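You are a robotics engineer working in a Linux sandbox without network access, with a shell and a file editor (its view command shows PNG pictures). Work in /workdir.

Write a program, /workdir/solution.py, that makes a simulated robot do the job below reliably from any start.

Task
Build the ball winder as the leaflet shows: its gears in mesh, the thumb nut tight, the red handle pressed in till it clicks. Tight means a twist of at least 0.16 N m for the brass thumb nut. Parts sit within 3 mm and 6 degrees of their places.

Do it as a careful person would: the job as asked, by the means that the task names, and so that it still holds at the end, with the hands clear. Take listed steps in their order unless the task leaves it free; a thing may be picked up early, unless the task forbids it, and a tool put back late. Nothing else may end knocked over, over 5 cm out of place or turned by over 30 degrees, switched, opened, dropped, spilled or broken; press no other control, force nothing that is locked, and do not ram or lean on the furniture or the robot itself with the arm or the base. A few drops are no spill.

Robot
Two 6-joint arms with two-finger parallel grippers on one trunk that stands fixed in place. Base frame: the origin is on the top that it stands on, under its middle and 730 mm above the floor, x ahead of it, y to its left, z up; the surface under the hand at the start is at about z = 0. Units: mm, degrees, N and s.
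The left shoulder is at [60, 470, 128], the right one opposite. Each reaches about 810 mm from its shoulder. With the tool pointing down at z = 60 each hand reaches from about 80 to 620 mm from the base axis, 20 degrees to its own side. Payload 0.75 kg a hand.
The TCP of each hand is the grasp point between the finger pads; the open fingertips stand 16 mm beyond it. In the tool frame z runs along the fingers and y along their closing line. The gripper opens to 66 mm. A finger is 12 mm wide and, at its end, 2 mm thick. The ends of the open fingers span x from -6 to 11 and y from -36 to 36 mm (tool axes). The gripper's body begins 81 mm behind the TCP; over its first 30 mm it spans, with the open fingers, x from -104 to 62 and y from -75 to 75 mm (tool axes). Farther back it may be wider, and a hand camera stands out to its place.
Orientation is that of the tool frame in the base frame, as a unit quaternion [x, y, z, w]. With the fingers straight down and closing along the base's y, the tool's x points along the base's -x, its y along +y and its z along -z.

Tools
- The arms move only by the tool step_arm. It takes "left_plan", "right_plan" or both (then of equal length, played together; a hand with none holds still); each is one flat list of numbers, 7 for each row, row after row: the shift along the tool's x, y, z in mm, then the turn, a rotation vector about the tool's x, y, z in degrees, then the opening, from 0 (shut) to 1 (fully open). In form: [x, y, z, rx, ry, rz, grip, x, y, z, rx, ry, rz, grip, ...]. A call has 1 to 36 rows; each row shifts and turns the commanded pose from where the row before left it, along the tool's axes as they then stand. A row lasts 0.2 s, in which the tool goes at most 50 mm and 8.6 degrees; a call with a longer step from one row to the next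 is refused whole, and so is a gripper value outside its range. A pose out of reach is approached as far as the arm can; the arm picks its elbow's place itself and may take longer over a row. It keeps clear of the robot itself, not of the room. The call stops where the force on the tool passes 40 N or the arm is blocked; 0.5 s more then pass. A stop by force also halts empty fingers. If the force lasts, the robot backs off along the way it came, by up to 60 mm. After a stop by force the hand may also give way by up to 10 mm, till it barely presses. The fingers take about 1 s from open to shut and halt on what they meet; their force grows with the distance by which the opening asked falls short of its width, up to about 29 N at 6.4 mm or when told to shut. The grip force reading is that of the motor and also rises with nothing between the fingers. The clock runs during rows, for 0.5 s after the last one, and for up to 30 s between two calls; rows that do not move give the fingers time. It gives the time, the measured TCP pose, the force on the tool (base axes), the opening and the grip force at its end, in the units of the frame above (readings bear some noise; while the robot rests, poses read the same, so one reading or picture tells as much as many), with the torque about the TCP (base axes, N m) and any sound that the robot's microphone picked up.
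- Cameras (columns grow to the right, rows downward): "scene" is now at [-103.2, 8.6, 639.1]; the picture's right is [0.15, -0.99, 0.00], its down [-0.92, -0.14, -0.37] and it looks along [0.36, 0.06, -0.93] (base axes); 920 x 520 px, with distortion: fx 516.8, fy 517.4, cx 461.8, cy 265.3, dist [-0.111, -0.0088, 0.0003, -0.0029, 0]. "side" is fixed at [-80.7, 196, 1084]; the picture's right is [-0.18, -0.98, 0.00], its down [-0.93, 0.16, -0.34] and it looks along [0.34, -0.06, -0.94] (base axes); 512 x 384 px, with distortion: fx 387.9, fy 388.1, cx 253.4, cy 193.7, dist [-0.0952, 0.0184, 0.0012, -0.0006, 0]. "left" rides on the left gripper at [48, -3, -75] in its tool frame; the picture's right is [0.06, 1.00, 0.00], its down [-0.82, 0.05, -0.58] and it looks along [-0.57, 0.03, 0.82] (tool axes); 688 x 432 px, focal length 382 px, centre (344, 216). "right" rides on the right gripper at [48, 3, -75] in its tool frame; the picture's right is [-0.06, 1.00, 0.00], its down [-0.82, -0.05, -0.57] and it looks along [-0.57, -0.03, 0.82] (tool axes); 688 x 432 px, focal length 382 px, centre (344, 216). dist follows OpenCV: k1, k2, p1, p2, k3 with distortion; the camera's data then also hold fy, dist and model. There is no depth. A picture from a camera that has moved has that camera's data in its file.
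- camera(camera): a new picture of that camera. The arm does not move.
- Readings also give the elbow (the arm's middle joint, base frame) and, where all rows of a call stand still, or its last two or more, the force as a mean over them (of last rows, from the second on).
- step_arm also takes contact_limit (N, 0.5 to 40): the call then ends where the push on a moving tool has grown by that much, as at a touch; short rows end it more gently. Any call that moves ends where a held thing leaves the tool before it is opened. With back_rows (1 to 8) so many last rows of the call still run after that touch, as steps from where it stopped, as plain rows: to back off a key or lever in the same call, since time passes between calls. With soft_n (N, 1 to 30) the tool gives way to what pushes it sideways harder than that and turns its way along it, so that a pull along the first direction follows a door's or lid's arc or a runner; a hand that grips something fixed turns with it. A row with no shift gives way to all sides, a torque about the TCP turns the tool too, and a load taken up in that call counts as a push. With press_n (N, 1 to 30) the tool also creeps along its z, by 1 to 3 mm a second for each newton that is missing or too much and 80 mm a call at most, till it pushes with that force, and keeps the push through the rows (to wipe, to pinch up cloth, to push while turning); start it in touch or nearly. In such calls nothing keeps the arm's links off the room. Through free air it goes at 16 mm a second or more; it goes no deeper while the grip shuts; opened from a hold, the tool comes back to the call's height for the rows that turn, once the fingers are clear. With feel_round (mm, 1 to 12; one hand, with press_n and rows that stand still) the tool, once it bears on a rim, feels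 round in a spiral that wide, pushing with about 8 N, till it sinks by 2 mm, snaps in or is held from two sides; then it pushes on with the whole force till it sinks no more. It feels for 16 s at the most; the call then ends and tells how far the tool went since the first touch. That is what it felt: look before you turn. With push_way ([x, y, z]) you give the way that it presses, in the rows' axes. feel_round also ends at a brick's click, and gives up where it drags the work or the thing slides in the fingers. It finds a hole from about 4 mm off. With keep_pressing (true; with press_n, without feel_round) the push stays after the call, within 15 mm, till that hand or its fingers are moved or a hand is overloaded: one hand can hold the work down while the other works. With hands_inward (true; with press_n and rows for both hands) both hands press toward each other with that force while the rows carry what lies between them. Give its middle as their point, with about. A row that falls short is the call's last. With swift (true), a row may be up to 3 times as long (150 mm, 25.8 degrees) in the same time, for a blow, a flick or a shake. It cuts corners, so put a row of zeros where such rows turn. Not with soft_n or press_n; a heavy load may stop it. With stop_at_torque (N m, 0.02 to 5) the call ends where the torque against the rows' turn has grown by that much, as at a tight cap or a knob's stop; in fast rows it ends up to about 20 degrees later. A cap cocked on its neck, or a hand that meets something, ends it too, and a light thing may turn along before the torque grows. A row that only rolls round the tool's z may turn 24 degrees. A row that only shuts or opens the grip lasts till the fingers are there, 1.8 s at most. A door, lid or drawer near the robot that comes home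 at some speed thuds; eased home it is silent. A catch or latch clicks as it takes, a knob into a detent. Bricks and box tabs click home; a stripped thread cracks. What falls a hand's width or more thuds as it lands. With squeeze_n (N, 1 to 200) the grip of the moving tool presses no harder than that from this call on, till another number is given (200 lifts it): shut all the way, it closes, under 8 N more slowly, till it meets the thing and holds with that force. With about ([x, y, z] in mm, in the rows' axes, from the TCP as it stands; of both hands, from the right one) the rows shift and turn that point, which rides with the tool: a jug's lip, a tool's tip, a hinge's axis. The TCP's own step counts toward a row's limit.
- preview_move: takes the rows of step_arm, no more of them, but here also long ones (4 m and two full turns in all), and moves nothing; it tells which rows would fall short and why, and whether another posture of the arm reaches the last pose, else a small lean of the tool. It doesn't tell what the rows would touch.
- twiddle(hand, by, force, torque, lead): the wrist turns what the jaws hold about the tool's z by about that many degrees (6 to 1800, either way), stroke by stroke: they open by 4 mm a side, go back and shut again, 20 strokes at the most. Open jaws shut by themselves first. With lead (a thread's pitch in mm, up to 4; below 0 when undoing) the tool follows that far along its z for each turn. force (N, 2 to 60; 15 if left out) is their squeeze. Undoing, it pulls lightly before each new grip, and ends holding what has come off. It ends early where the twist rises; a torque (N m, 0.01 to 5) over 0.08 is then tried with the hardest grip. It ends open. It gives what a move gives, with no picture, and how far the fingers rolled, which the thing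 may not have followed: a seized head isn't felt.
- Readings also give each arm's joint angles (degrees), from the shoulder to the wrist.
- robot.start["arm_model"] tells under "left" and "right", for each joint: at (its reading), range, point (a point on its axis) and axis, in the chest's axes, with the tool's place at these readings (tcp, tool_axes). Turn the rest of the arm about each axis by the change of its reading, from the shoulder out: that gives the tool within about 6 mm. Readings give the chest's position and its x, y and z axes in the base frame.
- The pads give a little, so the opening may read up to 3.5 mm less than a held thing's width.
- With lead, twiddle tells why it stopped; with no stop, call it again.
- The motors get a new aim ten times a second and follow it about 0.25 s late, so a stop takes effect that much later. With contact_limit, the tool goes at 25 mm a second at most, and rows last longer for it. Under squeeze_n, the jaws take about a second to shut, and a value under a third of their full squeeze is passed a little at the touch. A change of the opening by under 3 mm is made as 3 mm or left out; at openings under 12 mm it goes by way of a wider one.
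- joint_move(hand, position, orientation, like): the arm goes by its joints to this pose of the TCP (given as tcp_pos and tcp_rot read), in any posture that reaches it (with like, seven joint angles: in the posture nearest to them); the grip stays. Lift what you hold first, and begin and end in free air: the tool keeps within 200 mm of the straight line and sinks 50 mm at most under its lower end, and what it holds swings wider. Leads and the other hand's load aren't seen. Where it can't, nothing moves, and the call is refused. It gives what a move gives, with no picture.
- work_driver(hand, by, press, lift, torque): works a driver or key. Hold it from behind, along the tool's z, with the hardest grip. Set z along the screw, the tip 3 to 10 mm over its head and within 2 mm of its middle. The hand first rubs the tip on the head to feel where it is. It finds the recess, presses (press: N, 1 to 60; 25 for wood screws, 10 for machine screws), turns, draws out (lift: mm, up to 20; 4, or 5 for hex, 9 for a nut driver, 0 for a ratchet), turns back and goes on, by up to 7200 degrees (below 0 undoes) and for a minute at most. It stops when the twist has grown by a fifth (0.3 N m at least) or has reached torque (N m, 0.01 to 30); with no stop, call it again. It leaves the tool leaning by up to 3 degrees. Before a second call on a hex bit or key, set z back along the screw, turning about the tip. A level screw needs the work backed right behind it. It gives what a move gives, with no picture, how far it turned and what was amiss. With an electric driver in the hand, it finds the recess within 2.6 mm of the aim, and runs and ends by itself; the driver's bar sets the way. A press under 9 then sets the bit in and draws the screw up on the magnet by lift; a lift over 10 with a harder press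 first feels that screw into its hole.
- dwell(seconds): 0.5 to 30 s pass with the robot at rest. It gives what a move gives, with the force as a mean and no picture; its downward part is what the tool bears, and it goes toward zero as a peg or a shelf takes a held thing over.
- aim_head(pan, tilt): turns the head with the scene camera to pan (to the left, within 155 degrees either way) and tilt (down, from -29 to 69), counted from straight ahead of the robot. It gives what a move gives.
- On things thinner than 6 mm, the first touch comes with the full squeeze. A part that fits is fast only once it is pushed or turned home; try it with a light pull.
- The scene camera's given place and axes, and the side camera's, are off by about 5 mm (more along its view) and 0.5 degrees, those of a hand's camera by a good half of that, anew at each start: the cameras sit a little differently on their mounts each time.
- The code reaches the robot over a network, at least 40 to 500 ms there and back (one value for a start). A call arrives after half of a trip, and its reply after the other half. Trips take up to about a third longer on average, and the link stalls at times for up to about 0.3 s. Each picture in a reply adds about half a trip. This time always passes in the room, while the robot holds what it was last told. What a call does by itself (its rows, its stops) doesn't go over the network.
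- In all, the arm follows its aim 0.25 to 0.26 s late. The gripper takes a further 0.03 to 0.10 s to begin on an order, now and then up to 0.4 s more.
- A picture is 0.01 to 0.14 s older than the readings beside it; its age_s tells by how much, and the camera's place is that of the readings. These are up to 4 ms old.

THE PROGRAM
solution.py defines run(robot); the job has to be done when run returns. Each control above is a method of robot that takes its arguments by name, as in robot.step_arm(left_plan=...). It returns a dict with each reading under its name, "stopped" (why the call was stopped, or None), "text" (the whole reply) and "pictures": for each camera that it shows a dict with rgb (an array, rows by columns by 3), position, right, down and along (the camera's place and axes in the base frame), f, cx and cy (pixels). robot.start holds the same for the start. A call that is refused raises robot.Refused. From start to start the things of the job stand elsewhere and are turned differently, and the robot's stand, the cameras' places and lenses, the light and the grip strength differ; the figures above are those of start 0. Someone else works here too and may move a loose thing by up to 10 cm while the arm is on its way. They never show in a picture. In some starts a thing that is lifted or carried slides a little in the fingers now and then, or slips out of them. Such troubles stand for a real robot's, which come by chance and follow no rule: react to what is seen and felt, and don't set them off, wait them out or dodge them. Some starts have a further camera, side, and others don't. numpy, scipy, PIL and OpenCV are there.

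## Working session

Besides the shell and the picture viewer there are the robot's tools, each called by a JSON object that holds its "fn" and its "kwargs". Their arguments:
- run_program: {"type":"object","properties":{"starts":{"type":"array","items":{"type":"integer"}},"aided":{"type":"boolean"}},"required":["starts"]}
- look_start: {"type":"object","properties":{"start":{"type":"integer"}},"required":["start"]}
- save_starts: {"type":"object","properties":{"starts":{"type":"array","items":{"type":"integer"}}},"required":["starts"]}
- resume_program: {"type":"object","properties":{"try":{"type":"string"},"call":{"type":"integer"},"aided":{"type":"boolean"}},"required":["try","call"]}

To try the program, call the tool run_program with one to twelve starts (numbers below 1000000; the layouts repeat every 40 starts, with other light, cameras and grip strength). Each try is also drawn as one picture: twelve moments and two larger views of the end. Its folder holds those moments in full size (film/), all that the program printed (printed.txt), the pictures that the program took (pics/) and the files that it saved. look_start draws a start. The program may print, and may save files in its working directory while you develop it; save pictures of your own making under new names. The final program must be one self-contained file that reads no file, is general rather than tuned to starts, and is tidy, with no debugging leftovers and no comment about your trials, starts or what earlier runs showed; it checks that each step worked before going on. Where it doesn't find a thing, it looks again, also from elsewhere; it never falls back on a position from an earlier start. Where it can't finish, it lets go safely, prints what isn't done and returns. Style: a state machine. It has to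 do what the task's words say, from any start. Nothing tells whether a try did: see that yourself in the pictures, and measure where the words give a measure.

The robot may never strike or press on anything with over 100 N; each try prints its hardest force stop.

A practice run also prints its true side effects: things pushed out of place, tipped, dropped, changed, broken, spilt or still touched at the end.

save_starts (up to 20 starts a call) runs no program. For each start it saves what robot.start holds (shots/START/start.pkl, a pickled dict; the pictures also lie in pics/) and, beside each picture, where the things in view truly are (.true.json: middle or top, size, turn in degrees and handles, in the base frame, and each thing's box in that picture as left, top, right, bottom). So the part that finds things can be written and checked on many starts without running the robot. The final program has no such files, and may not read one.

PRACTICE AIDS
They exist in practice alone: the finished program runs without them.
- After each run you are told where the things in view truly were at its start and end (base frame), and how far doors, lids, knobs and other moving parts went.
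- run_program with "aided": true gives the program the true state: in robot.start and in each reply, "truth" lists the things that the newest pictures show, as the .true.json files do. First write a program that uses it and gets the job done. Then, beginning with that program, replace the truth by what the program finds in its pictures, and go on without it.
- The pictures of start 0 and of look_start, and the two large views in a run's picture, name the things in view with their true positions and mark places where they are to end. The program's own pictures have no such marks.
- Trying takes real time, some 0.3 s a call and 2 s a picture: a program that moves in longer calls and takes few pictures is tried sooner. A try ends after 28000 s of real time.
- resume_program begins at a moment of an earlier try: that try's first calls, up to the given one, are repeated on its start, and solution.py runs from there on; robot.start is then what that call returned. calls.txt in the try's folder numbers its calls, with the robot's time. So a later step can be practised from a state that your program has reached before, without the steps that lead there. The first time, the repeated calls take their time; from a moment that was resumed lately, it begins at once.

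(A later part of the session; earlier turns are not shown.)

```bash
cd /workdir && cmp solution.py dev/solution_037.py && echo same && wc -l solution.py src/* && cat src/g_bench.py && cat src/c_things.py
```

```text
same
  2153 solution.py
    18 src/0_head.py
    78 src/a_geometry.py
   217 src/b_edges.py
   181 src/c_things.py
   316 src/d_sight.py
   104 src/e_arm.py
   266 src/f_hand.py
   104 src/g_bench.py
   269 src/h_plans.py
   582 src/i_job.py
  4288 total
# ---------------------------------------------------------------- the bench

class Bench:
    """The robot's link, and what is known about the things round it."""

    def __init__(self, robot):
        self.robot, self.reading = robot, robot.start
        self.kit, self.board, self.placed = np.eye(4), np.eye(4), False
        self.poses, self.heard = {}, ""
        self.left, self.right = self.hands = [Hand(self, "left"), Hand(self, "right")]

    def call(self, name, **arguments):
        try:
            self.reading = getattr(self.robot, name)(**arguments)
        except self.robot.Refused as refusal:
            raise Setback(f"{name} was refused: {refusal}") from refusal
        self.heard += str(self.reading.get("heard", ""))
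        return self.reading

    def picture(self, camera):
        return self.robot.camera(camera=camera)["pictures"][camera]

    def other(self, hand):
        return self.right if hand is self.left else self.left

    def standing(self, but=None):
        """The solids of the parts that lie or sit somewhere."""
        return [solid for part, pose in self.poses.items() if part is not but for solid in placed(pose, part.solids)]

    def loads(self):
        return [solid for hand in self.hands if hand.load for solid in placed(hand.pose @ hand.held, hand.load.solids)]

    def beside(self, hand):
        """The solids of the other hand."""
        other = self.other(hand)
        return placed(other.pose, hand_solids(other.width))

    def obstacles(self, but=None):
        """All that a hand must keep clear of, the ground aside."""
        body = [drum(58, 0, 60), drum(38, 0, 700, -5, 0)]
        for hand in self.hands:
            x, y = hand.chain.points[0, :2]
            body += [drum(105, 0, 22, x, y), drum(72, 0, 190, x, y)]
        return [BASE, HOLDER] + POSTS + placed(inverse(self.kit), body) + self.standing(but)

    def travel(self, hand, target):
        """Takes a hand up, across and down to a pose, no higher than the way needs."""
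        start, end = hand.pose, hand.joints_for(target)
        if end is None:
            raise Setback(f"the {hand.side} arm cannot reach there")
        points = np.vstack(hand_points(hand.width))
        if hand.load:
            points = np.vstack([points, carry(hand.held, hand.load.hull)])
        way, first = [], hand.joints
        for share in np.linspace(0, 1, 25):
            pose = inverse(self.kit) @ hand.chain.forward(first + share * (end - first))[0]
            pose[:3, 3] = start[:3, 3] + share * (target[:3, 3] - start[:3, 3])
            way.append(pose)
        solids, level, room = self.obstacles() + self.beside(hand) + [BOARD, TABLE], None, -np.inf
        for height in np.arange(min(start[2, 3], target[2, 3]), 330, 12.0):
            if room > 16 or hand.joints_for(raised(target, height)) is None:
                break
            gap = gaps(solids, np.vstack([carry(raised(pose, height), points) for pose in way])).min()
            if gap > room + 1:
                level, room = height, gap
        up, over = raised(start, level), raised(target, level)
        climbs = level > start[2, 3] + 3 and hand.joints_for(up) is not None
        hand.catch_up()
        stopped = hand.glide(*[up] * int(climbs), over) or hand.glide(over, target)
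        if stopped:
            raise Setback(f"the {hand.side} arm was stopped: {stopped}")

    def parking(self, hand):
        shoulder = hand.chain.points[0]
        return inverse(self.kit) @ hand_pose(shoulder * (1, 0.96, 0) + (160, 0, 240), 0)

    def parked(self, hand):
        return np.linalg.norm(hand.pose[:3, 3] - self.parking(hand)[:3, 3]) < 40

    def park(self, hand):
        """Takes a hand out of the way, to its own side."""
        if not self.parked(hand):
            self.travel(hand, self.parking(hand))

    def follow(self, slid):
        """Moves the kit's frame along with the base, which has slid on the board."""
        self.kit, self.board = self.kit @ slid, inverse(slid) @ self.board

    def overview(self, pan, tilt):
        """A picture from the head with its true pose, or None; it also shows where the base now stands."""
        if np.abs(np.subtract(self.reading["head pan, tilt"], (pan, tilt))).max() > 2:
            self.call("aim_head", pan=pan, tilt=tilt)
        shot = Shot(self.picture("scene"))
        solids = self.standing() + self.loads() + self.beside(self.left) + self.beside(self.right)
        shot.pose = inverse(self.kit) @ shot.pose
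        slid, camera, support = fit_slide(shot, self.board, solids)
        if support < 0.5:
            return None
        self.follow(slid)
        shot.pose = inverse(slid) @ camera
        if np.linalg.norm(twist_of(slid)) > 3:
            for hand in self.hands:
                hand.drift.forget()
        return shot
# ---------------------------------------------------------------- solids

Solid = namedtuple("Solid", "pose half round")


def drum(radius, low, high, x=0.0, y=0.0):
    return Solid(frame((x, y, (low + high) / 2)), np.array([radius, radius, (high - low) / 2]), True)


def block(half_x, half_y, low, high, x=0.0, y=0.0):
    return drum(0, low, high, x, y)._replace(half=np.array([half_x, half_y, (high - low) / 2]), round=False)


def placed(pose, solids):
    return [solid._replace(pose=pose @ solid.pose) for solid in solids]


def hidden(solids, points, eye, grow):
    """Which points the solids, grown by so much, hide from the eye."""
    hit = np.zeros(len(points), bool)
    for solid in solids:
        back, half = inverse(solid.pose), np.maximum(solid.half + grow, 0.1)
        start = carry(back, points)
        way = carry(back, eye) - start + 1e-9
        ends = np.stack([(-half - start) / way, (half - start) / way])
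        enter, leave = ends.min(0), ends.max(0)
        if solid.round:
            square = np.sum(way[:, :2] ** 2, 1)
            middle = -np.sum(start[:, :2] * way[:, :2], 1) / square
            rest = middle ** 2 - (np.sum(start[:, :2] ** 2, 1) - half[0] ** 2) / square
            chord = np.sign(rest) * np.sqrt(np.abs(rest))
            enter[:, 0], leave[:, 0] = middle - chord, middle + chord
        hit |= np.maximum(enter.max(1), 0) < np.minimum(leave.min(1), 1)
    return hit


def gaps(solids, points):
    """Each point's distance from the nearest solid, below zero inside."""
    least = np.full(len(points), np.inf)
    for solid in solids:
        own = np.abs(carry(inverse(solid.pose), points))
        if solid.round:
            own[:, 0], own[:, 1] = np.hypot(own[:, 0], own[:, 1]), 0
        over = own - solid.half
        least = np.minimum(least, np.linalg.norm(np.maximum(over, 0), axis=1) + np.minimum(over.max(1), 0))
    return least


# ---------------------------------------------------------------- the kit

BOARD_TOP, BASE_TOP, WASHER_TOP = 9.0, 37.0, 38.5
SPINDLE_Y, GEAR_Y, WHEEL_Y, GUIDE_Y = 45.0, 2.7, -74.6, 120.0
POST_TOPS = {SPINDLE_Y: 89.5, GEAR_Y: 59.5, WHEEL_Y: 82.0}
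BOARD = block(115, 300, 0, BOARD_TOP, 45, -5)
BASE = block(60, 140, BOARD_TOP, BASE_TOP)
HOLDER = block(16, 41, BOARD_TOP, 26.7, 105, 220)
POSTS = [drum(4, BASE_TOP, top, 0, y) for y, top in POST_TOPS.items()]
FIXTURES = [BOARD, BASE, HOLDER]
TABLE = block(2000, 2000, -50, 0)
# Behind the board stand the leaflet, leaning back, and other people's things.
BACKDROP = block(200, 900, -200, 600, 200, 0)._replace(pose=frame((190, 0, 0), (0, 25, 0)) @ frame((200, 0, 200)))
BASE_OUTLINE = np.vstack([rectangle(60, 140, BASE_TOP, (0.8, 0.55, -0.2)), ring((0, GUIDE_Y, BASE_TOP), 4.2, DARK, 16)]
                         + [ring((0, y, WASHER_TOP), 9.1, ANY, 20) for y in POST_TOPS])
BOARD_OUTLINE = np.vstack([moved(frame((45, -5, 0)), rectangle(111, 295.8, BOARD_TOP, DARK, 6.0)),
                           moved(frame((105, 220, 0)), rectangle(16.1, 41.1, 26.6, ANY)),
                           ring((105, 195, 26.6), 4.5, DARK, 12)])


def ground(points, solids=(), brink=0.0):
    """The height under each point of the table, board, holder or base, or of the wheel if it is among the solids."""
    height = np.zeros(len(points))
    discs = [solid for solid in solids if solid.round and solid.half[0] > 50 and solid.pose[2, 2] > 0.99]
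    for solid in FIXTURES + discs:
        spans = np.abs(points[:, :2] - solid.pose[:2, 3]) / (solid.half[:2] - brink)
        over = (np.hypot(*spans.T) if solid.round else spans.max(1)) < 1
        height = np.maximum(height, over * (solid.pose[2, 3] + solid.half[2]))
    return height


# ---------------------------------------------------------------- the parts

def tooth_outline(count, shape, tone):
    """The edge of a gear's face at z = 0; shape lists (radius, half width) from root to tip."""
    edges = [samples([[shape[-1][0], 0, 0]], (0, 1, 0), (1, 0, 0), tone)]
    gap = heading(180 / count)
    edges.append(samples([shape[0][0] * gap], np.cross(UP, gap), gap, tone))
    for side in (1, -1):
        for (r0, w0), (r1, w1) in zip(shape, shape[1:]):
            out = unit([w0 - w1, side * (r1 - r0), 0])
            edges.append(line((r0, side * w0, 0), (r1, side * w1, 0), out, tone, 1.5))
    return np.vstack([moved(frame(turn=(0, 0, 360 * k / count)), np.vstack(edges)) for k in range(count)])


class Part:
    """A turned part: its profile lists (radius, z) from the middle of its foot to its top."""

    def __init__(self, name, tone, profile, holes=(), teeth=0, shape=None):
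        self.name, self.tone, self.teeth = name, tone, teeth
        self.body, self.spins = self, (0, 120 / teeth, -120 / teeth) if teeth else (0,)
        self.profile = np.array(profile, float)
        self.height = self.profile[-1, 1]
        self.middle = self.height / 2 * UP
        self.radius = shape[-1][0] if teeth else self.profile[:, 0].max()
        self.walls = [(a, b) for a, b in zip(self.profile, self.profile[1:]) if b[1] > a[1]]
        self.core = [drum(min(a[0], b[0]), a[1], b[1]) for a, b in self.walls]
        self.solids = [drum(max(a[0], b[0]), a[1], b[1]) for a, b in self.walls]
        steps = unit(np.diff(self.profile, axis=0))
        faces = np.c_[steps[:, 1], -steps[:, 0]]
        rims, self.faces, self.corner = [], [], []
        for k, (radius, z) in enumerate(self.profile[1:-1]):
            if teeth and k < 2:
                rim = moved(frame(z * UP), tooth_outline(teeth, shape, tone))
            else:
                rim = ring(z * UP, radius, tone, int(np.clip(2 * radius, 16, 64)))
            rims.append(rim)
            self.faces.append(np.stack([out * rim[:, 6:9] + up * UP for out, up in faces[k:k + 2]], 1))
            self.corner.append(np.full(len(rim), wrap(bearing(steps[k + 1]) - bearing(steps[k]))))
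        self.rims, self.faces, self.corner = np.vstack(rims), np.vstack(self.faces), np.concatenate(self.corner)
        waists = [ring(z * UP, radius, tone, 10) for a, b in zip(self.profile, self.profile[1:])
                  for radius, z in np.linspace(a, b, 2 + int(np.linalg.norm(b - a) / 12))[1:-1]]
        self.hull = np.vstack([self.rims[::1 + len(self.rims) // 250]] + waists)[:, :3]
        self.holes = [(ring((x, 0, z), radius, DARK, 16), 1 if z else -1) for x, z, radius in holes]
        if teeth:
            self.solids[0] = drum(self.radius, 0, self.profile[2, 1])
            self.walls = self.walls[1:]

    def outline(self, eye):
        """The edges that show from this eye, in the part's own frame."""
        facing = np.einsum("nki,ni->nk", self.faces, eye - self.rims[:, :3]) > 0
        crease = facing.all(1) & (np.abs(self.corner) > 30)
        rims = self.rims.copy()
        rims[crease, 9:] = ANY
        edges = [rims[crease | ((facing[:, 0] != facing[:, 1]) & (self.corner > 0))]]
        edges += [flanks(eye, low, high, self.tone, 2.5) for low, high in self.walls if high[1] - low[1] > 3]
        edges += [hole for hole, side in self.holes if side * (eye[2] - hole[0, 2]) > 20]
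        edges = np.vstack(edges)
        return edges[~hidden(self.core, edges[:, :3], eye, -0.3)]

    def resting(self, pose, solids=()):
        """The pose let down, or raised, until the part touches the ground; the brink of a step does not bear it."""
        hull = carry(pose, self.hull)
        return shifted(pose, np.max(ground(hull, solids, 5) - hull[:, 2]) * UP)


class LoopedPart(Part):
    """A turned part on a pin, with a wire loop on top in the plane of its x axis."""

    def __init__(self, name, tone, profile, pin, centre, radius, wire):
        super().__init__(name, tone, profile)
        self.body = Part(name, tone, [(0, pin)] + [point for point in profile if point[1] >= pin][1:])
        along, across = np.radians(np.mgrid[-60:241:8, -90:270:15]).reshape(2, -1, 1)
        out = np.cos(along) * (1, 0, 0) + np.sin(along) * UP
        self.outer, self.normals = across[:, 0] < 1.6, np.cos(across) * out + np.sin(across) * (0, 1, 0)
        self.loop = centre * UP + radius * out + wire * self.normals
        self.stem = (wire, self.height), (wire, centre - radius)
        self.solids.append(block(radius + wire, wire, self.height, centre + radius + wire))
        self.hull = np.vstack([self.hull, self.loop[::31]])

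    def outline(self, eye):
        views = unit(eye - self.loop)
        faced = abs(views[0, 1]) > 0.6
        loop = samples(self.loop, unit(np.cross(self.normals, views)), self.normals, ANY)
        shows = (np.abs(np.sum(self.normals * views, 1)) < 0.12) & (self.outer | faced)
        return np.vstack([super().outline(eye), loop[shows], flanks(eye, *self.stem, ANY, 1.5)])


GEAR = Part("small gear", ORANGE, [(0, 0), (20.2, 0), (20.2, 12), (11, 12), (11, 22), (0, 22)],
            [(0, 22, 4.15), (0, 0, 4.15)], 14, [(20.2, 2.83), (24, 2.69), (27.5, 1.0)])
WHEEL = Part("crank wheel", TEAL, [(0, 0), (48.1, 0), (48.1, 12), (14, 12), (14, 30), (0, 30)],
             [(0, 30, 4.15), (0, 0, 4.15)], 30, [(48.1, 2.96), (52, 2.42), (55.1, 0.83)])
NUT = Part("thumb nut", WARM, [(0, 0), (7.6, 0), (7.6, 3.8), (13.3, 3.8), (13.3, 13.8), (0, 13.8)],
           [(0, 13.8, 3.3), (0, 0, 3.3)])
SPINDLE = Part("spindle", WHITE, [(0, 0), (19, 0), (19, 12), (11, 12), (11, 28), (44.2, 28), (44.2, 32), (18.4, 32),
                                  (17.6, 101.8), (20, 104.3), (20, 111.6), (17, 115), (0, 115)])
HANDLE = Part("handle", RED, [(0, 0), (2.85, 0), (3.75, 0.9), (3.75, 11), (6.35, 11), (5.8, 39.3), (9.35, 52.8),
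                              (9.4, 67), (5.95, 71), (0, 71)])
GUIDE = LoopedPart("yarn guide", DARK, [(0, 0), (2.9, 0), (4, 1.2), (4, 16), (6.5, 16), (6.5, 66), (3, 70), (0, 70)],
                   16, 92.9, 9.6, 1.55)
PARTS = [GEAR, SPINDLE, WHEEL, NUT, HANDLE, GUIDE]
PEGS = [HANDLE, GUIDE]
CRANK_RADIUS, WHEEL_FACE = 37.0, 12.0
```

```bash
cd /workdir && cat src/i_job.py
```

```text
# ---------------------------------------------------------------- the job

HEAD_VIEWS = ((0, 67), (14, 62), (-14, 62))
BASE_VIEWS = ((0, 75, -80), (0, 30, -10), (20, 10, -140))
MOST_SETBACKS, MOST_GRASPS = 13, 24
# The turns at which a gear is tried, which together span more than one of its teeth.
MESH_TURNS = {GEAR: (0, 0), SPINDLE: np.arange(-20, 25, 4), WHEEL: (0, 1.5, -1.5, 3, -3, 4.5, -4.5, 6)}
MESHED_BELOW = 6.5
# The pushes on a held peg, each with the height over its seat below which no harder one follows.
PUSHES = {GUIDE: ((10, 1), (16, 4), (22, 4), (28, 4)), HANDLE: ((10, -5), (16, -5), (22, -5))}
# Where a part's foot may truly be, round the place at which it seems to be.
MISSES = np.mgrid[-6:6.1:0.5, -6:6.1:0.5, :1].reshape(3, -1).T


class Job:
    """The state machine: each state is a method that does one step and returns the next state."""

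    def __init__(self, robot):
        self.bench = Bench(robot)
        self.todo = list(PARTS)
        self.setbacks = self.grasps = self.lag = 0
        self.calibrated, self.failed, self.touches = [], [], []
        self.grasp = self.seat = self.nut_height = self.stroke = None

    @property
    def part(self):
        return self.todo[0]

    @property
    def hand(self):
        return self.grasp.hand

    @property
    def height(self):
        """How far the held part's foot is above its seat."""
        return (self.hand.pose @ self.hand.held)[2, 3] - self.seat[2, 3]

    @property
    def clicked(self):
        return "snap" in self.bench.heard or "click" in self.bench.heard

    def run(self, state=None):
        state = state or self.find_winder
        while state:
            try:
                state = state()
            except Setback as setback:
                print(f"Setback: {setback}.")
                self.setbacks += 1
                state = self.recover if self.setbacks <= MOST_SETBACKS and self.bench.placed else self.give_up

    # -- finding out where things are

    def find_winder(self):
        bench = self.bench
        for hand in bench.hands:
            x, _, z = hand.read[:3, 3]
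            hand.glide(shifted(hand.read, (min(240 - x, 0), 0, max(250 - z, 0))), bench.parking(hand))
        for pan, tilt in HEAD_VIEWS:
            bench.call("aim_head", pan=pan, tilt=tilt)
            kit = find_kit(Shot(bench.picture("scene")))
            if kit is not None:
                bench.kit, bench.placed = kit, True
                return self.survey
        raise Setback("the winder's base does not show")

    def survey(self):
        """Looks from the head for all the parts that are still to be fitted."""
        bench = self.bench
        for hand in bench.hands:
            bench.park(hand)
        for part in self.todo:
            bench.poses.pop(part, None)
        for pan, tilt in HEAD_VIEWS:
            shot = bench.overview(pan, tilt)
            grey = None if shot is None else mat_grey(shot, FIXTURES + bench.standing())
            if grey is not None:
                for part in self.todo:
                    if part not in bench.poses:
                        self.locate(part, shot, grey)
            if self.part in bench.poses:
                return self.search if self.setbacks else self.choose
        return self.search

    def locate(self, part, shot, grey, last=None, least=0.4):
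        """Notes where a part is if the picture shows it this well, and tells whether it does."""
        bench = self.bench
        mounts = [bench.board @ GUIDE_STAND] if part is GUIDE else []
        if part is self.part and self.grasps:
            mounts += mounts_of(part)
        seen = find_part(part, shot, grey, FIXTURES + bench.standing(but=part), last, mounts)
        if seen.quality > least:
            bench.poses[part] = seen.pose
        return seen.quality > least

    def search(self):
        """Looks for the next part with the hands' cameras: where it seemed to be, and in doubt all over the board."""
        bench, part = self.bench, self.part
        last = bench.poses.get(part)
        views = [] if last is None else list(views_of(bench, carry(last, part.middle)))[self.setbacks % 2:][:2]
        for y in (230, 80, -80, -230) if last is None or self.setbacks % 4 == 0 else ():
            views += [next(views_of(bench, np.array([x, y, 0.0])), None) for x in (-30, 70, 170)]
        for count, (hand, view) in enumerate(filter(None, views)):
            bench.park(bench.other(hand))
            self.calibrate(hand)
            hand.opening = FULL_OPENING
            bench.travel(hand, view)
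            shot = hand.look()
            if self.locate(part, shot, hand.grey, last if count < 2 else None, 0.67 if part is GUIDE else 0.47):
                return self.choose
        if last is None:
            raise Setback(f"the {part.name} is nowhere to be seen")
        return self.choose

    def choose(self):
        """Picks the hand and the grasp for the next part."""
        self.grasps += 1
        if self.grasps > MOST_GRASPS:
            return self.give_up
        bench, part = self.bench, self.part
        self.grasp = plan_grasp(bench, part, self.failed)
        bench.park(bench.other(self.hand))
        self.calibrate(self.hand)
        return self.approach

    def calibrate(self, hand):
        """Teaches a hand, from three views of the base, where it and its camera truly are."""
        if hand in self.calibrated:
            return
        level, mounts = 165 if SPINDLE in self.todo else 190, []
        views = [hand_pose((x, hand.sense * y, level), hand.sense * yaw) for x, y, yaw in BASE_VIEWS]
        for view in views:
            if not mounts or mounts[-1].quality < 0.68:
                self.bench.travel(hand, view)
                mounts.append(hand.find_mount())
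        hand.mount = best_of(mounts).pose
        for view in views:
            self.bench.travel(hand, view)
            hand.look()
        self.calibrated.append(hand)

    def inspect(self, hand, part):
        """Looks at a fitted part from near by, to know how its teeth, its hole or its loop stand."""
        bench, level = self.bench, 175 if hand.load else 150
        if part is GEAR:
            views = [hand_pose((0, WHEEL_Y + 10, 125), 90), hand_pose((0, WHEEL_Y + 35, 125), 90, 15)]
        elif part is WHEEL:
            yaws = hand.sense * np.array([-90, 0, -150])
            views = [hand_pose((0, WHEEL_Y, level) - 32 * heading(yaw), yaw) for yaw in yaws]
        else:
            views = [hand_pose((0, GUIDE_Y, 125) + 18 * heading(yaw), yaw, -15) for yaw in (0, 90)]
        if part is not GUIDE and not hand.load:
            hand.opening = FULL_OPENING
        for view in views:
            if hand.joints_for(view) is None:
                continue
            bench.travel(hand, view)
            shot, solids, mounts = hand.look(), bench.standing(but=part) + bench.loads() + POSTS, mounts_of(part)
            if part is GUIDE:
                guesses = [shifted(mounts[0], (x, y, 0)) for x, y in product((-1.5, 0, 1.5), repeat=2)]
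                seen = max((match_loop(guess, shot, solids + FIXTURES, 90) for guess in guesses), key=merit)
            else:
                seen = match_near(part, mounts[:3], shot, solids, 2, (0.7, 0.7, 0.5, 0.5, 0.5, 8))
            if part is WHEEL and seen.quality > 0.35:
                seen = find_crank_hole(seen.pose, shot, solids)
            if seen.quality > 0.25:
                bench.poses[part] = seen.pose
                return True
        return False

    # -- taking a part

    def approach(self):
        """Comes down over the part in two steps, looking at it at each."""
        bench, hand, part = self.bench, self.hand, self.part
        for distance in (55, 22):
            hand.opening, before = self.grasp.opening, self.grasp
            if distance > 22:
                bench.travel(hand, backed(before.pose, distance))
            else:
                hand.glide(backed(before.pose, 55), backed(before.pose, distance), step=14)
                hand.settle(backed(before.pose, distance), across=2, along=4, tries=2)
            shot, pose = hand.look(), bench.poses[part]
            seen = match_lying(part, pose, shot, FIXTURES + bench.standing(but=part))
            bench.poses[part] = seen.pose
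            found = seen.quality > (0.25 if part is GUIDE else 0.55)
            found = found or self.locate(part, shot, hand.grey, pose, max(seen.quality, 0.4))
            if not found and seen.quality < 0.4:
                raise Setback(f"the {part.name} is not where it was")
            self.grasp = plan_grasp(bench, part, self.failed, before)
            shift, turn = np.linalg.norm(twist_of(inverse(before.pose) @ self.grasp.pose).reshape(2, 3), axis=1)
            if self.hand is not hand or shift > distance / 2 or turn > distance:
                hand.back_off(max(55 - distance, 10))
                return self.choose
        return self.take

    def take(self):
        bench, hand, part = self.bench, self.hand, self.part
        hand.opening = self.grasp.opening
        self.failed.append(self.grasp)
        hand.glide(backed(self.grasp.pose, 22))
        if hand.glide(self.grasp.pose, step=8):
            raise Setback(f"the fingers met something at the {part.name}")
        hand.settle(self.grasp.pose, across=1.2, along=1.6)
        pose = bench.poses[part]
        self.close(self.grasp, pose)
        del bench.poses[part]
        if is_mounted(part, pose):
            self.failed.pop()
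            self.seat = seated(part, pose)
            return self.fitting
        hand.glide(shifted(hand.pose, 30 * UP), step=12)
        self.check_load(hand)
        self.failed.pop()
        return self.route

    def close(self, grasp, pose):
        hand = grasp.hand
        hand.open(0)
        if not 0.92 * grasp.hold.width - 4 < hand.width < 1.12 * grasp.hold.width + 2:
            raise Setback(f"the fingers missed the {self.part.name}")
        hand.load, hand.held = self.part, inverse(hand.pose) @ pose
        hand.held[1, 3] -= carry(hand.held, grasp.hold.z * UP)[1]

    def pivoted(self, held, angle):
        """A part's pose in the fingers after it has turned about the line on which they pinch it."""
        pinch = carry(held, self.grasp.hold.z * UP)
        return frame(pinch, (0, angle, 0)) @ shifted(held, -pinch)

    def check_load(self, hand):
        """Measures how the part lies in the fingers, in which it may have slid or turned."""
        part = hand.load
        if not hand.holds:
            raise Setback(f"the {part.name} slipped out")
        shot = hand.look()
        pivots = [self.pivoted(hand.held, angle) for angle in (0, -50, -25, -12, 12, 25, 50)]
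        turned = [hand.pose @ held @ frame(turn=spin * UP) for held in pivots for spin in part.spins][1:]
        seen = match_again(part, hand.pose @ hand.held, turned, shot, FIXTURES + self.bench.standing(), 6,
                           (2, 0.7, 2, 1.5, 4, 4), hand.pose[:3, :3])
        held = inverse(hand.pose) @ seen.pose
        # The guide's plain shaft shows less well in the fingers than it did before they closed.
        telling = part is not GUIDE or self.setbacks or np.linalg.norm((held - hand.held)[:3, 3]) > 3.5
        if seen.quality > 0.3 and telling:
            hand.held = held
        elif part is not GUIDE and self.grasp.hold is TOP_HOLDS[part]:
            raise Setback(f"the {part.name} does not show in the fingers")
        return shot

    def route(self):
        """Decides whether the held part goes to its seat, to the other hand or back on the mat."""
        bench, hand, part = self.bench, self.hand, self.part
        if self.grasp.hold is not TOP_HOLDS[part]:
            passes = takeovers(part, hand.held)[0][0] < 30 and seat_costs(bench, part)[bench.other(hand)] < RELAY
            return self.hand_over if passes else self.set_down
        self.seat, cost = plan_seat(bench, hand, part, hand.held)
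        self.touches = []
        return self.aiming if cost < RELAY else self.set_down

    def hand_over(self):
        """Passes a part that is held by its side to the other hand, which takes it from the top."""
        bench, giver, part = self.bench, self.hand, self.part
        meeting = plan_meeting(bench, giver)
        if meeting is None:
            return self.set_down
        offer, grasp = meeting
        taker, seen_as = grasp.hand, inverse(offer @ giver.held) @ grasp.pose
        self.calibrate(taker)
        bench.park(taker)
        bench.travel(giver, offer)
        self.check_load(giver)
        pose, taker.opening, least = giver.pose @ giver.held, grasp.opening, 0.15 if part is GUIDE else 0.35
        bench.travel(taker, backed(pose @ seen_as, 70))
        for distance in (45, 22):
            taker.glide(backed(pose @ seen_as, distance))
            taker.settle(backed(pose @ seen_as, distance), across=2, along=4, tries=2)
            seen = match_again(part, pose, [], taker.look(), bench.beside(taker), 12, (4, 4, 4, 3, 3, 3))
            pose = seen.pose if seen.quality > least else pose
        if seen.quality <= least or not giver.holds:
            raise Setback(f"the {taker.side} hand does not see the {part.name}")
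        taker.glide(pose @ seen_as, step=8)
        taker.settle(pose @ seen_as, across=1.0, along=2)
        self.close(grasp, pose)
        self.grasp, giver.load = grasp, None
        giver.open(giver.width + CLEAR_OPENING + 6)
        giver.back_off(60)
        giver.glide(shifted(giver.pose, (0, 70 * giver.sense, 0)))
        bench.park(giver)
        self.check_load(taker)
        return self.route

    def set_down(self):
        bench, hand = self.bench, self.hand
        tool = plan_rest(bench, hand)
        bench.travel(hand, shifted(tool, 25 * UP))
        hand.glide(shifted(tool, -UP), step=8)
        hand.settle(shifted(tool, -UP), across=3, along=2, tries=2)
        self.let_go()
        return self.survey

    def let_go(self):
        hand, part = self.hand, self.part
        self.bench.poses[part], hand.load = hand.pose @ hand.held, None
        hand.release(CLEAR_OPENING)
        hand.back_off(45)

    # -- fitting a part

    @property
    def aiming(self):
        return self.sight if self.part in PEGS else self.align

    @property
    def fitting(self):
        return {NUT: self.screw, HANDLE: self.press, GUIDE: self.press}.get(self.part, self.lower)

    def tool_at(self, height, turn=0.0):
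        return self.seat @ frame(height * UP, turn * UP) @ inverse(self.hand.held)

    def move_to(self, height, turn, step=4.0):
        """Sends the part to a height over its seat. The arm is soft: the more it lags, the harder it presses."""
        self.hand.glide(self.tool_at(height, turn), step=step)
        self.lag += self.height - height

    def sink(self, height, turn=0.0):
        """Lowers the part in small steps to a height, unless it is held up before."""
        while self.height > height and self.lag < 4.5:
            self.move_to(self.height - 3, turn, 1.5)

    def hover(self, height, turn=0.0):
        """Takes the push off the part and brings it to a height."""
        self.move_to(height + max(self.lag, 0), turn, 7)
        self.lag = 0

    def align(self):
        """Brings a gear or the nut over its post."""
        bench, hand, rise = self.bench, self.hand, SEATS[self.part].rise
        if self.part is WHEEL:
            self.seat = meshed(self.seat, bench.poses[GEAR])
        bench.travel(hand, self.tool_at(rise + 22))
        self.check_load(hand)
        hand.glide(self.tool_at(rise + 12), step=8)
        self.check_load(hand)
        return self.enter

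    def sight(self):
        """Holds a peg beside its hole, where one picture shows them both."""
        bench, hand = self.bench, self.hand
        for height in (12, 9):
            views = [self.tool_at(SEATS[self.part].rise + height) @ frame((0, side, 0)) for side in (16, -16)]
            view = max(views, key=lambda view: gaps(bench.standing(), carry(view @ hand.held, [25 * UP]))[0])
            bench.travel(hand, shifted(view, 6 * UP))
            hand.glide(view, step=8)
            shot = self.check_load(hand)
            if self.part is GUIDE or self.follow_hole(shot):
                return self.enter
        self.inspect(hand, WHEEL)
        raise Setback("the handle's hole is not where it was")

    def follow_hole(self, shot):
        """Keeps the handle's seat on its hole, which turns with the wheel; tells whether that shows near by."""
        bench = self.bench
        pose, solids = bench.poses[WHEEL], bench.standing(but=WHEEL) + bench.loads()
        guesses = [pose @ frame(turn=angle * UP) for angle in (0, -4, 4)]
        seen = find_crank_hole(match_near(WHEEL, guesses, shot, solids, 2, (1, 1, 0.5, 0.5, 0.5, 4)).pose, shot, solids)
        if seen.quality > 0:
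            bench.poses[WHEEL] = seen.pose
            self.seat[:3, 3] = seat_of(bench, HANDLE)
        return seen.quality > 0 and angle_between(seen.pose[:3, 0], pose[:3, 0]) < 18

    def enter(self):
        """Starts the part on its post or in its hole by a light touch, at the likeliest place that is left."""
        hand, part, held, rise = self.hand, self.part, self.hand.held, SEATS[self.part].rise
        odds = np.exp(-np.linalg.norm(MISSES @ held[:2, :3].T / (1.6, 1.1), axis=1))
        for touch in self.touches:
            odds *= 1 - 0.8 * np.exp(-(np.linalg.norm(MISSES + touch, axis=1) / 1.7) ** 4)
        hand.held = held @ frame(MISSES[np.argmax(odds)])
        self.bench.heard, self.lag = "", 0
        self.hover(rise + 7)
        self.sink(rise - 4.5)
        if self.height > rise - 3 and hand.holds:
            self.touches.append((inverse(self.seat) @ hand.pose @ held)[:3, 3] * (1, 1, 0))
            self.hover(rise + 10)
            hand.held = held
            if len(self.touches) < 6 + 2 * self.setbacks:
                return self.aiming
        elif part not in PEGS:
            self.check_load(hand)
        if not hand.holds or self.height > rise - 2 or not is_mounted(part, hand.pose @ hand.held):
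            raise Setback(f"the {part.name} does not go in")
        return self.fitting

    def lower(self):
        """Lets a gear down its post; where its teeth land on its neighbour's, it is lifted and turned a little."""
        self.lag = 0
        for turn in MESH_TURNS[self.part]:
            self.hover(min(self.height, WHEEL_FACE + 2), turn)
            self.sink(3, turn)
            for wiggle in (2.5, -2.5):
                if self.height > MESHED_BELOW:
                    self.move_to(self.height, turn + wiggle)
                    self.sink(3, turn + wiggle)
            if self.height < MESHED_BELOW:
                break
            self.hover(WHEEL_FACE + 3, turn)
        else:
            raise Setback(f"the {self.part.name} does not mesh")
        if self.height > 0:
            self.move_to(-1, turn)
        self.check_load(self.hand)
        if self.height > 4:
            raise Setback(f"the {self.part.name} does not go down its post")
        return self.release

    def screw(self):
        """Runs the nut down, stroke by stroke, until it bears."""
        hand, self.nut_height = self.hand, self.height
        if tilt_of(hand.pose) > 4 or np.linalg.norm(hand.held[:2, 3]) > 2.5:
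            self.regrip(hand.rolled)
        self.stroke = roll_range(self.bench, hand)
        for _ in range(20):
            stopped = hand.roll(self.stroke[1] - hand.rolled, 8 if self.nut_height < 3.5 else 20, stop_at_torque=0.12)
            bears = stopped or hand.value("torque")[2] > 0.17
            self.regrip(self.stroke[0])
            if bears and self.nut_height < 3.5:
                return self.tighten
        raise Setback("the thumb nut does not run down")

    def regrip(self, rolled):
        """Lets the nut go, rolls the hand back and takes it again where it shows: the base may have slid along."""
        bench, hand = self.bench, self.hand
        hand.load = None
        hand.open(self.grasp.hold.width + 12)
        hand.roll(rolled - hand.rolled, 22)
        shot = hand.look()
        pose, *others = (shifted(self.seat, (self.nut_height + more) * UP) for more in (0, 3, -3))
        seen = match_again(NUT, pose, others, shot, FIXTURES + bench.standing(), 4, (0.5, 0.5, 3, 1, 1, 1))
        if seen.quality < 0.25:
            raise Setback("the thumb nut does not show on its post")
        x, y, self.nut_height = (seen.pose - self.seat)[:3, 3]
        if not shot.anchored:
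            bench.follow(frame((x, y, 0)))
        pose = frame(self.seat[:3, 3] + self.nut_height * UP)
        tool = grasp_pose(pose, self.grasp.hold, bearing(-hand.pose[:3, 0]), 0)
        hand.settle(shifted(tool, -0.5 * UP), across=1.3, along=2, tries=4)
        self.close(self.grasp, pose)

    def tighten(self):
        """Twists the nut in small steps until the wrist feels enough, its own friction allowed for."""
        hand, best = self.hand, 0.0
        for _ in range(4):
            for _ in range(12):
                hand.roll(5, 2.6)
                best = max(best, hand.value("torque")[2])
                if best > TIGHT_TWIST + 0.17:
                    return self.release
            self.regrip(self.stroke[0])
        if best < TIGHT_TWIST + 0.09:
            raise Setback("the thumb nut does not come tight")
        return self.release

    def press(self):
        """Pushes the guide home, or the handle until it clicks or slides in the fingers."""
        hand, part = self.hand, self.part
        hand.glide(self.tool_at(0), step=4)
        for force, low_enough in PUSHES[part]:
            hand.push(force, 8, push_way=(-hand.pose[2, :3]).tolist())
            if self.clicked or self.height < low_enough:
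                break
        hand.push(1, 6)
        if part is HANDLE and self.clicked:
            return self.release
        if self.height > SEATS[part].rise - (6 if part is GUIDE else 3):
            raise Setback(f"the {part.name} does not go home")
        return self.release if part is GUIDE else self.thumb

    def thumb(self):
        """Presses on the handle's knob with shut fingers, which push harder than a grip can hold."""
        hand = self.hand
        self.let_go()
        view, knob = hand.pose, carry(self.find_fitted(8), HANDLE.height * UP)
        tool = hand_pose(knob, bearing(-view[:3, 0])) @ frame((-3, 0, -16))
        hand.open(0)
        hand.glide(backed(tool, 15), backed(tool, 5), step=10)
        hand.settle(backed(tool, 5), across=1.0, along=2)
        hand.glide(backed(tool, -2), step=4)
        for force in (16, 22, 28, 30):
            if not self.clicked and hand.pose[2, 3] > tool[2, 3] - 10:
                hand.push(force, 8)
        hand.push(1, 6)
        hand.glide(raised(hand.pose, view[2, 3]), view, step=10)
        hand.open(self.grasp.opening)
        if not self.clicked:
            if self.setbacks < 4:
                raise Setback("the handle did not click")
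            print("Not sure: the handle is in its hole, but no click was heard.")
        return self.verify

    def release(self):
        self.let_go()
        return self.verify

    def find_fitted(self, proud):
        """The pose of the part that was just let go, if it stands no more than this proud of its seat."""
        bench, part = self.bench, self.part
        shot, solids, pose = self.hand.look(), FIXTURES + POSTS + bench.standing(but=part), bench.poses[part]
        home, *others = (shifted(pose, (self.seat[2, 3] + height - pose[2, 3]) * UP) @ frame(turn=spin * UP)
                         for height in (0, 6, 12) for spin in part.spins)
        seen = match_again(part.body, home, others, shot, solids, 4, (1, 1, 4, 2, 2, 4))
        if seen.quality < 0.25 or seen.pose[2, 3] > self.seat[2, 3] + proud or not is_mounted(part, seen.pose):
            raise Setback(f"the {part.name} is not in its seat")
        return seen.pose

    def verify(self):
        """Looks whether the part stayed in its seat, and notes what the next part needs."""
        bench, hand, part = self.bench, self.hand, self.part
        pose = self.find_fitted(10 if part is NUT else 6)
        if part is GUIDE and self.inspect(hand, GUIDE):
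            if abs(wrap(bearing(bench.poses[GUIDE][:3, 0]), 180)) > 3.5:
                return self.choose
        bench.poses[part] = seated(part, pose)
        del self.todo[0]
        self.setbacks, self.grasps, self.failed = 0, 0, []
        if part in (SPINDLE, NUT):
            self.inspect(hand, GEAR if part is SPINDLE else WHEEL)
        return self.survey if self.todo else self.finish

    # -- setbacks and ends

    def recover(self):
        """Frees the hands; a part that is still held is tried again, or set down to be taken anew."""
        bench = self.bench
        bench.call("dwell", seconds=0.5)
        for hand in bench.hands:
            if not hand.holds:
                hand.load = None
                if not bench.parked(hand):
                    hand.open(max(hand.opening, hand.width + NARROW_OPENING))
                    hand.back_off(45)
        if not any(hand.load for hand in bench.hands):
            return self.survey if self.todo else self.finish
        hand, part = self.hand, self.part
        pose = hand.pose @ hand.held
        if part is NUT and is_mounted(part, pose):
            self.let_go()
            return self.survey
        above = pose[:3, 3] - seat_of(bench, part)
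        if np.hypot(above[0], above[1]) < 15:
            hand.glide(shifted(hand.pose, max(SEATS[part].rise + 18 - above[2], 0) * UP), step=8)
        bench.park(bench.other(hand))
        bench.overview(*HEAD_VIEWS[0])
        if self.setbacks % 3 == 0 and not (part in PEGS and self.grasp.hold is TOP_HOLDS[part]):
            return self.set_down
        self.check_load(hand)
        return self.route

    def give_up(self):
        """Puts down what is held, takes the hands away and tells what is left undone."""
        for hand in self.bench.hands:
            with suppress(Setback):
                if hand.holds:
                    self.let_go() if is_mounted(self.part, hand.pose @ hand.held) else self.set_down()
            with suppress(Setback):
                hand.open(max(hand.opening, hand.width + NARROW_OPENING))
                self.bench.park(hand)
        print("Not done:", ", ".join(part.name for part in self.todo) or "taking the hands away")

    def finish(self):
        for hand in self.bench.hands:
            self.bench.park(hand)
        print("The ball winder is built.")


def meshed(wheel, gear):
    """The wheel's pose turned by less than half a tooth so that its teeth fall between the gear's."""
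    towards = bearing(gear[:3, 3] - wheel[:3, 3])
    tooth = (bearing(gear[:3, 0]) - towards - 180) * GEAR.teeth / 360
    spin = towards + (0.5 - tooth) * 360 / WHEEL.teeth
    return wheel @ frame(turn=wrap(spin - bearing(wheel[:3, 0]), 360 / WHEEL.teeth) * UP)


def run(robot):
    Job(robot).run()
```

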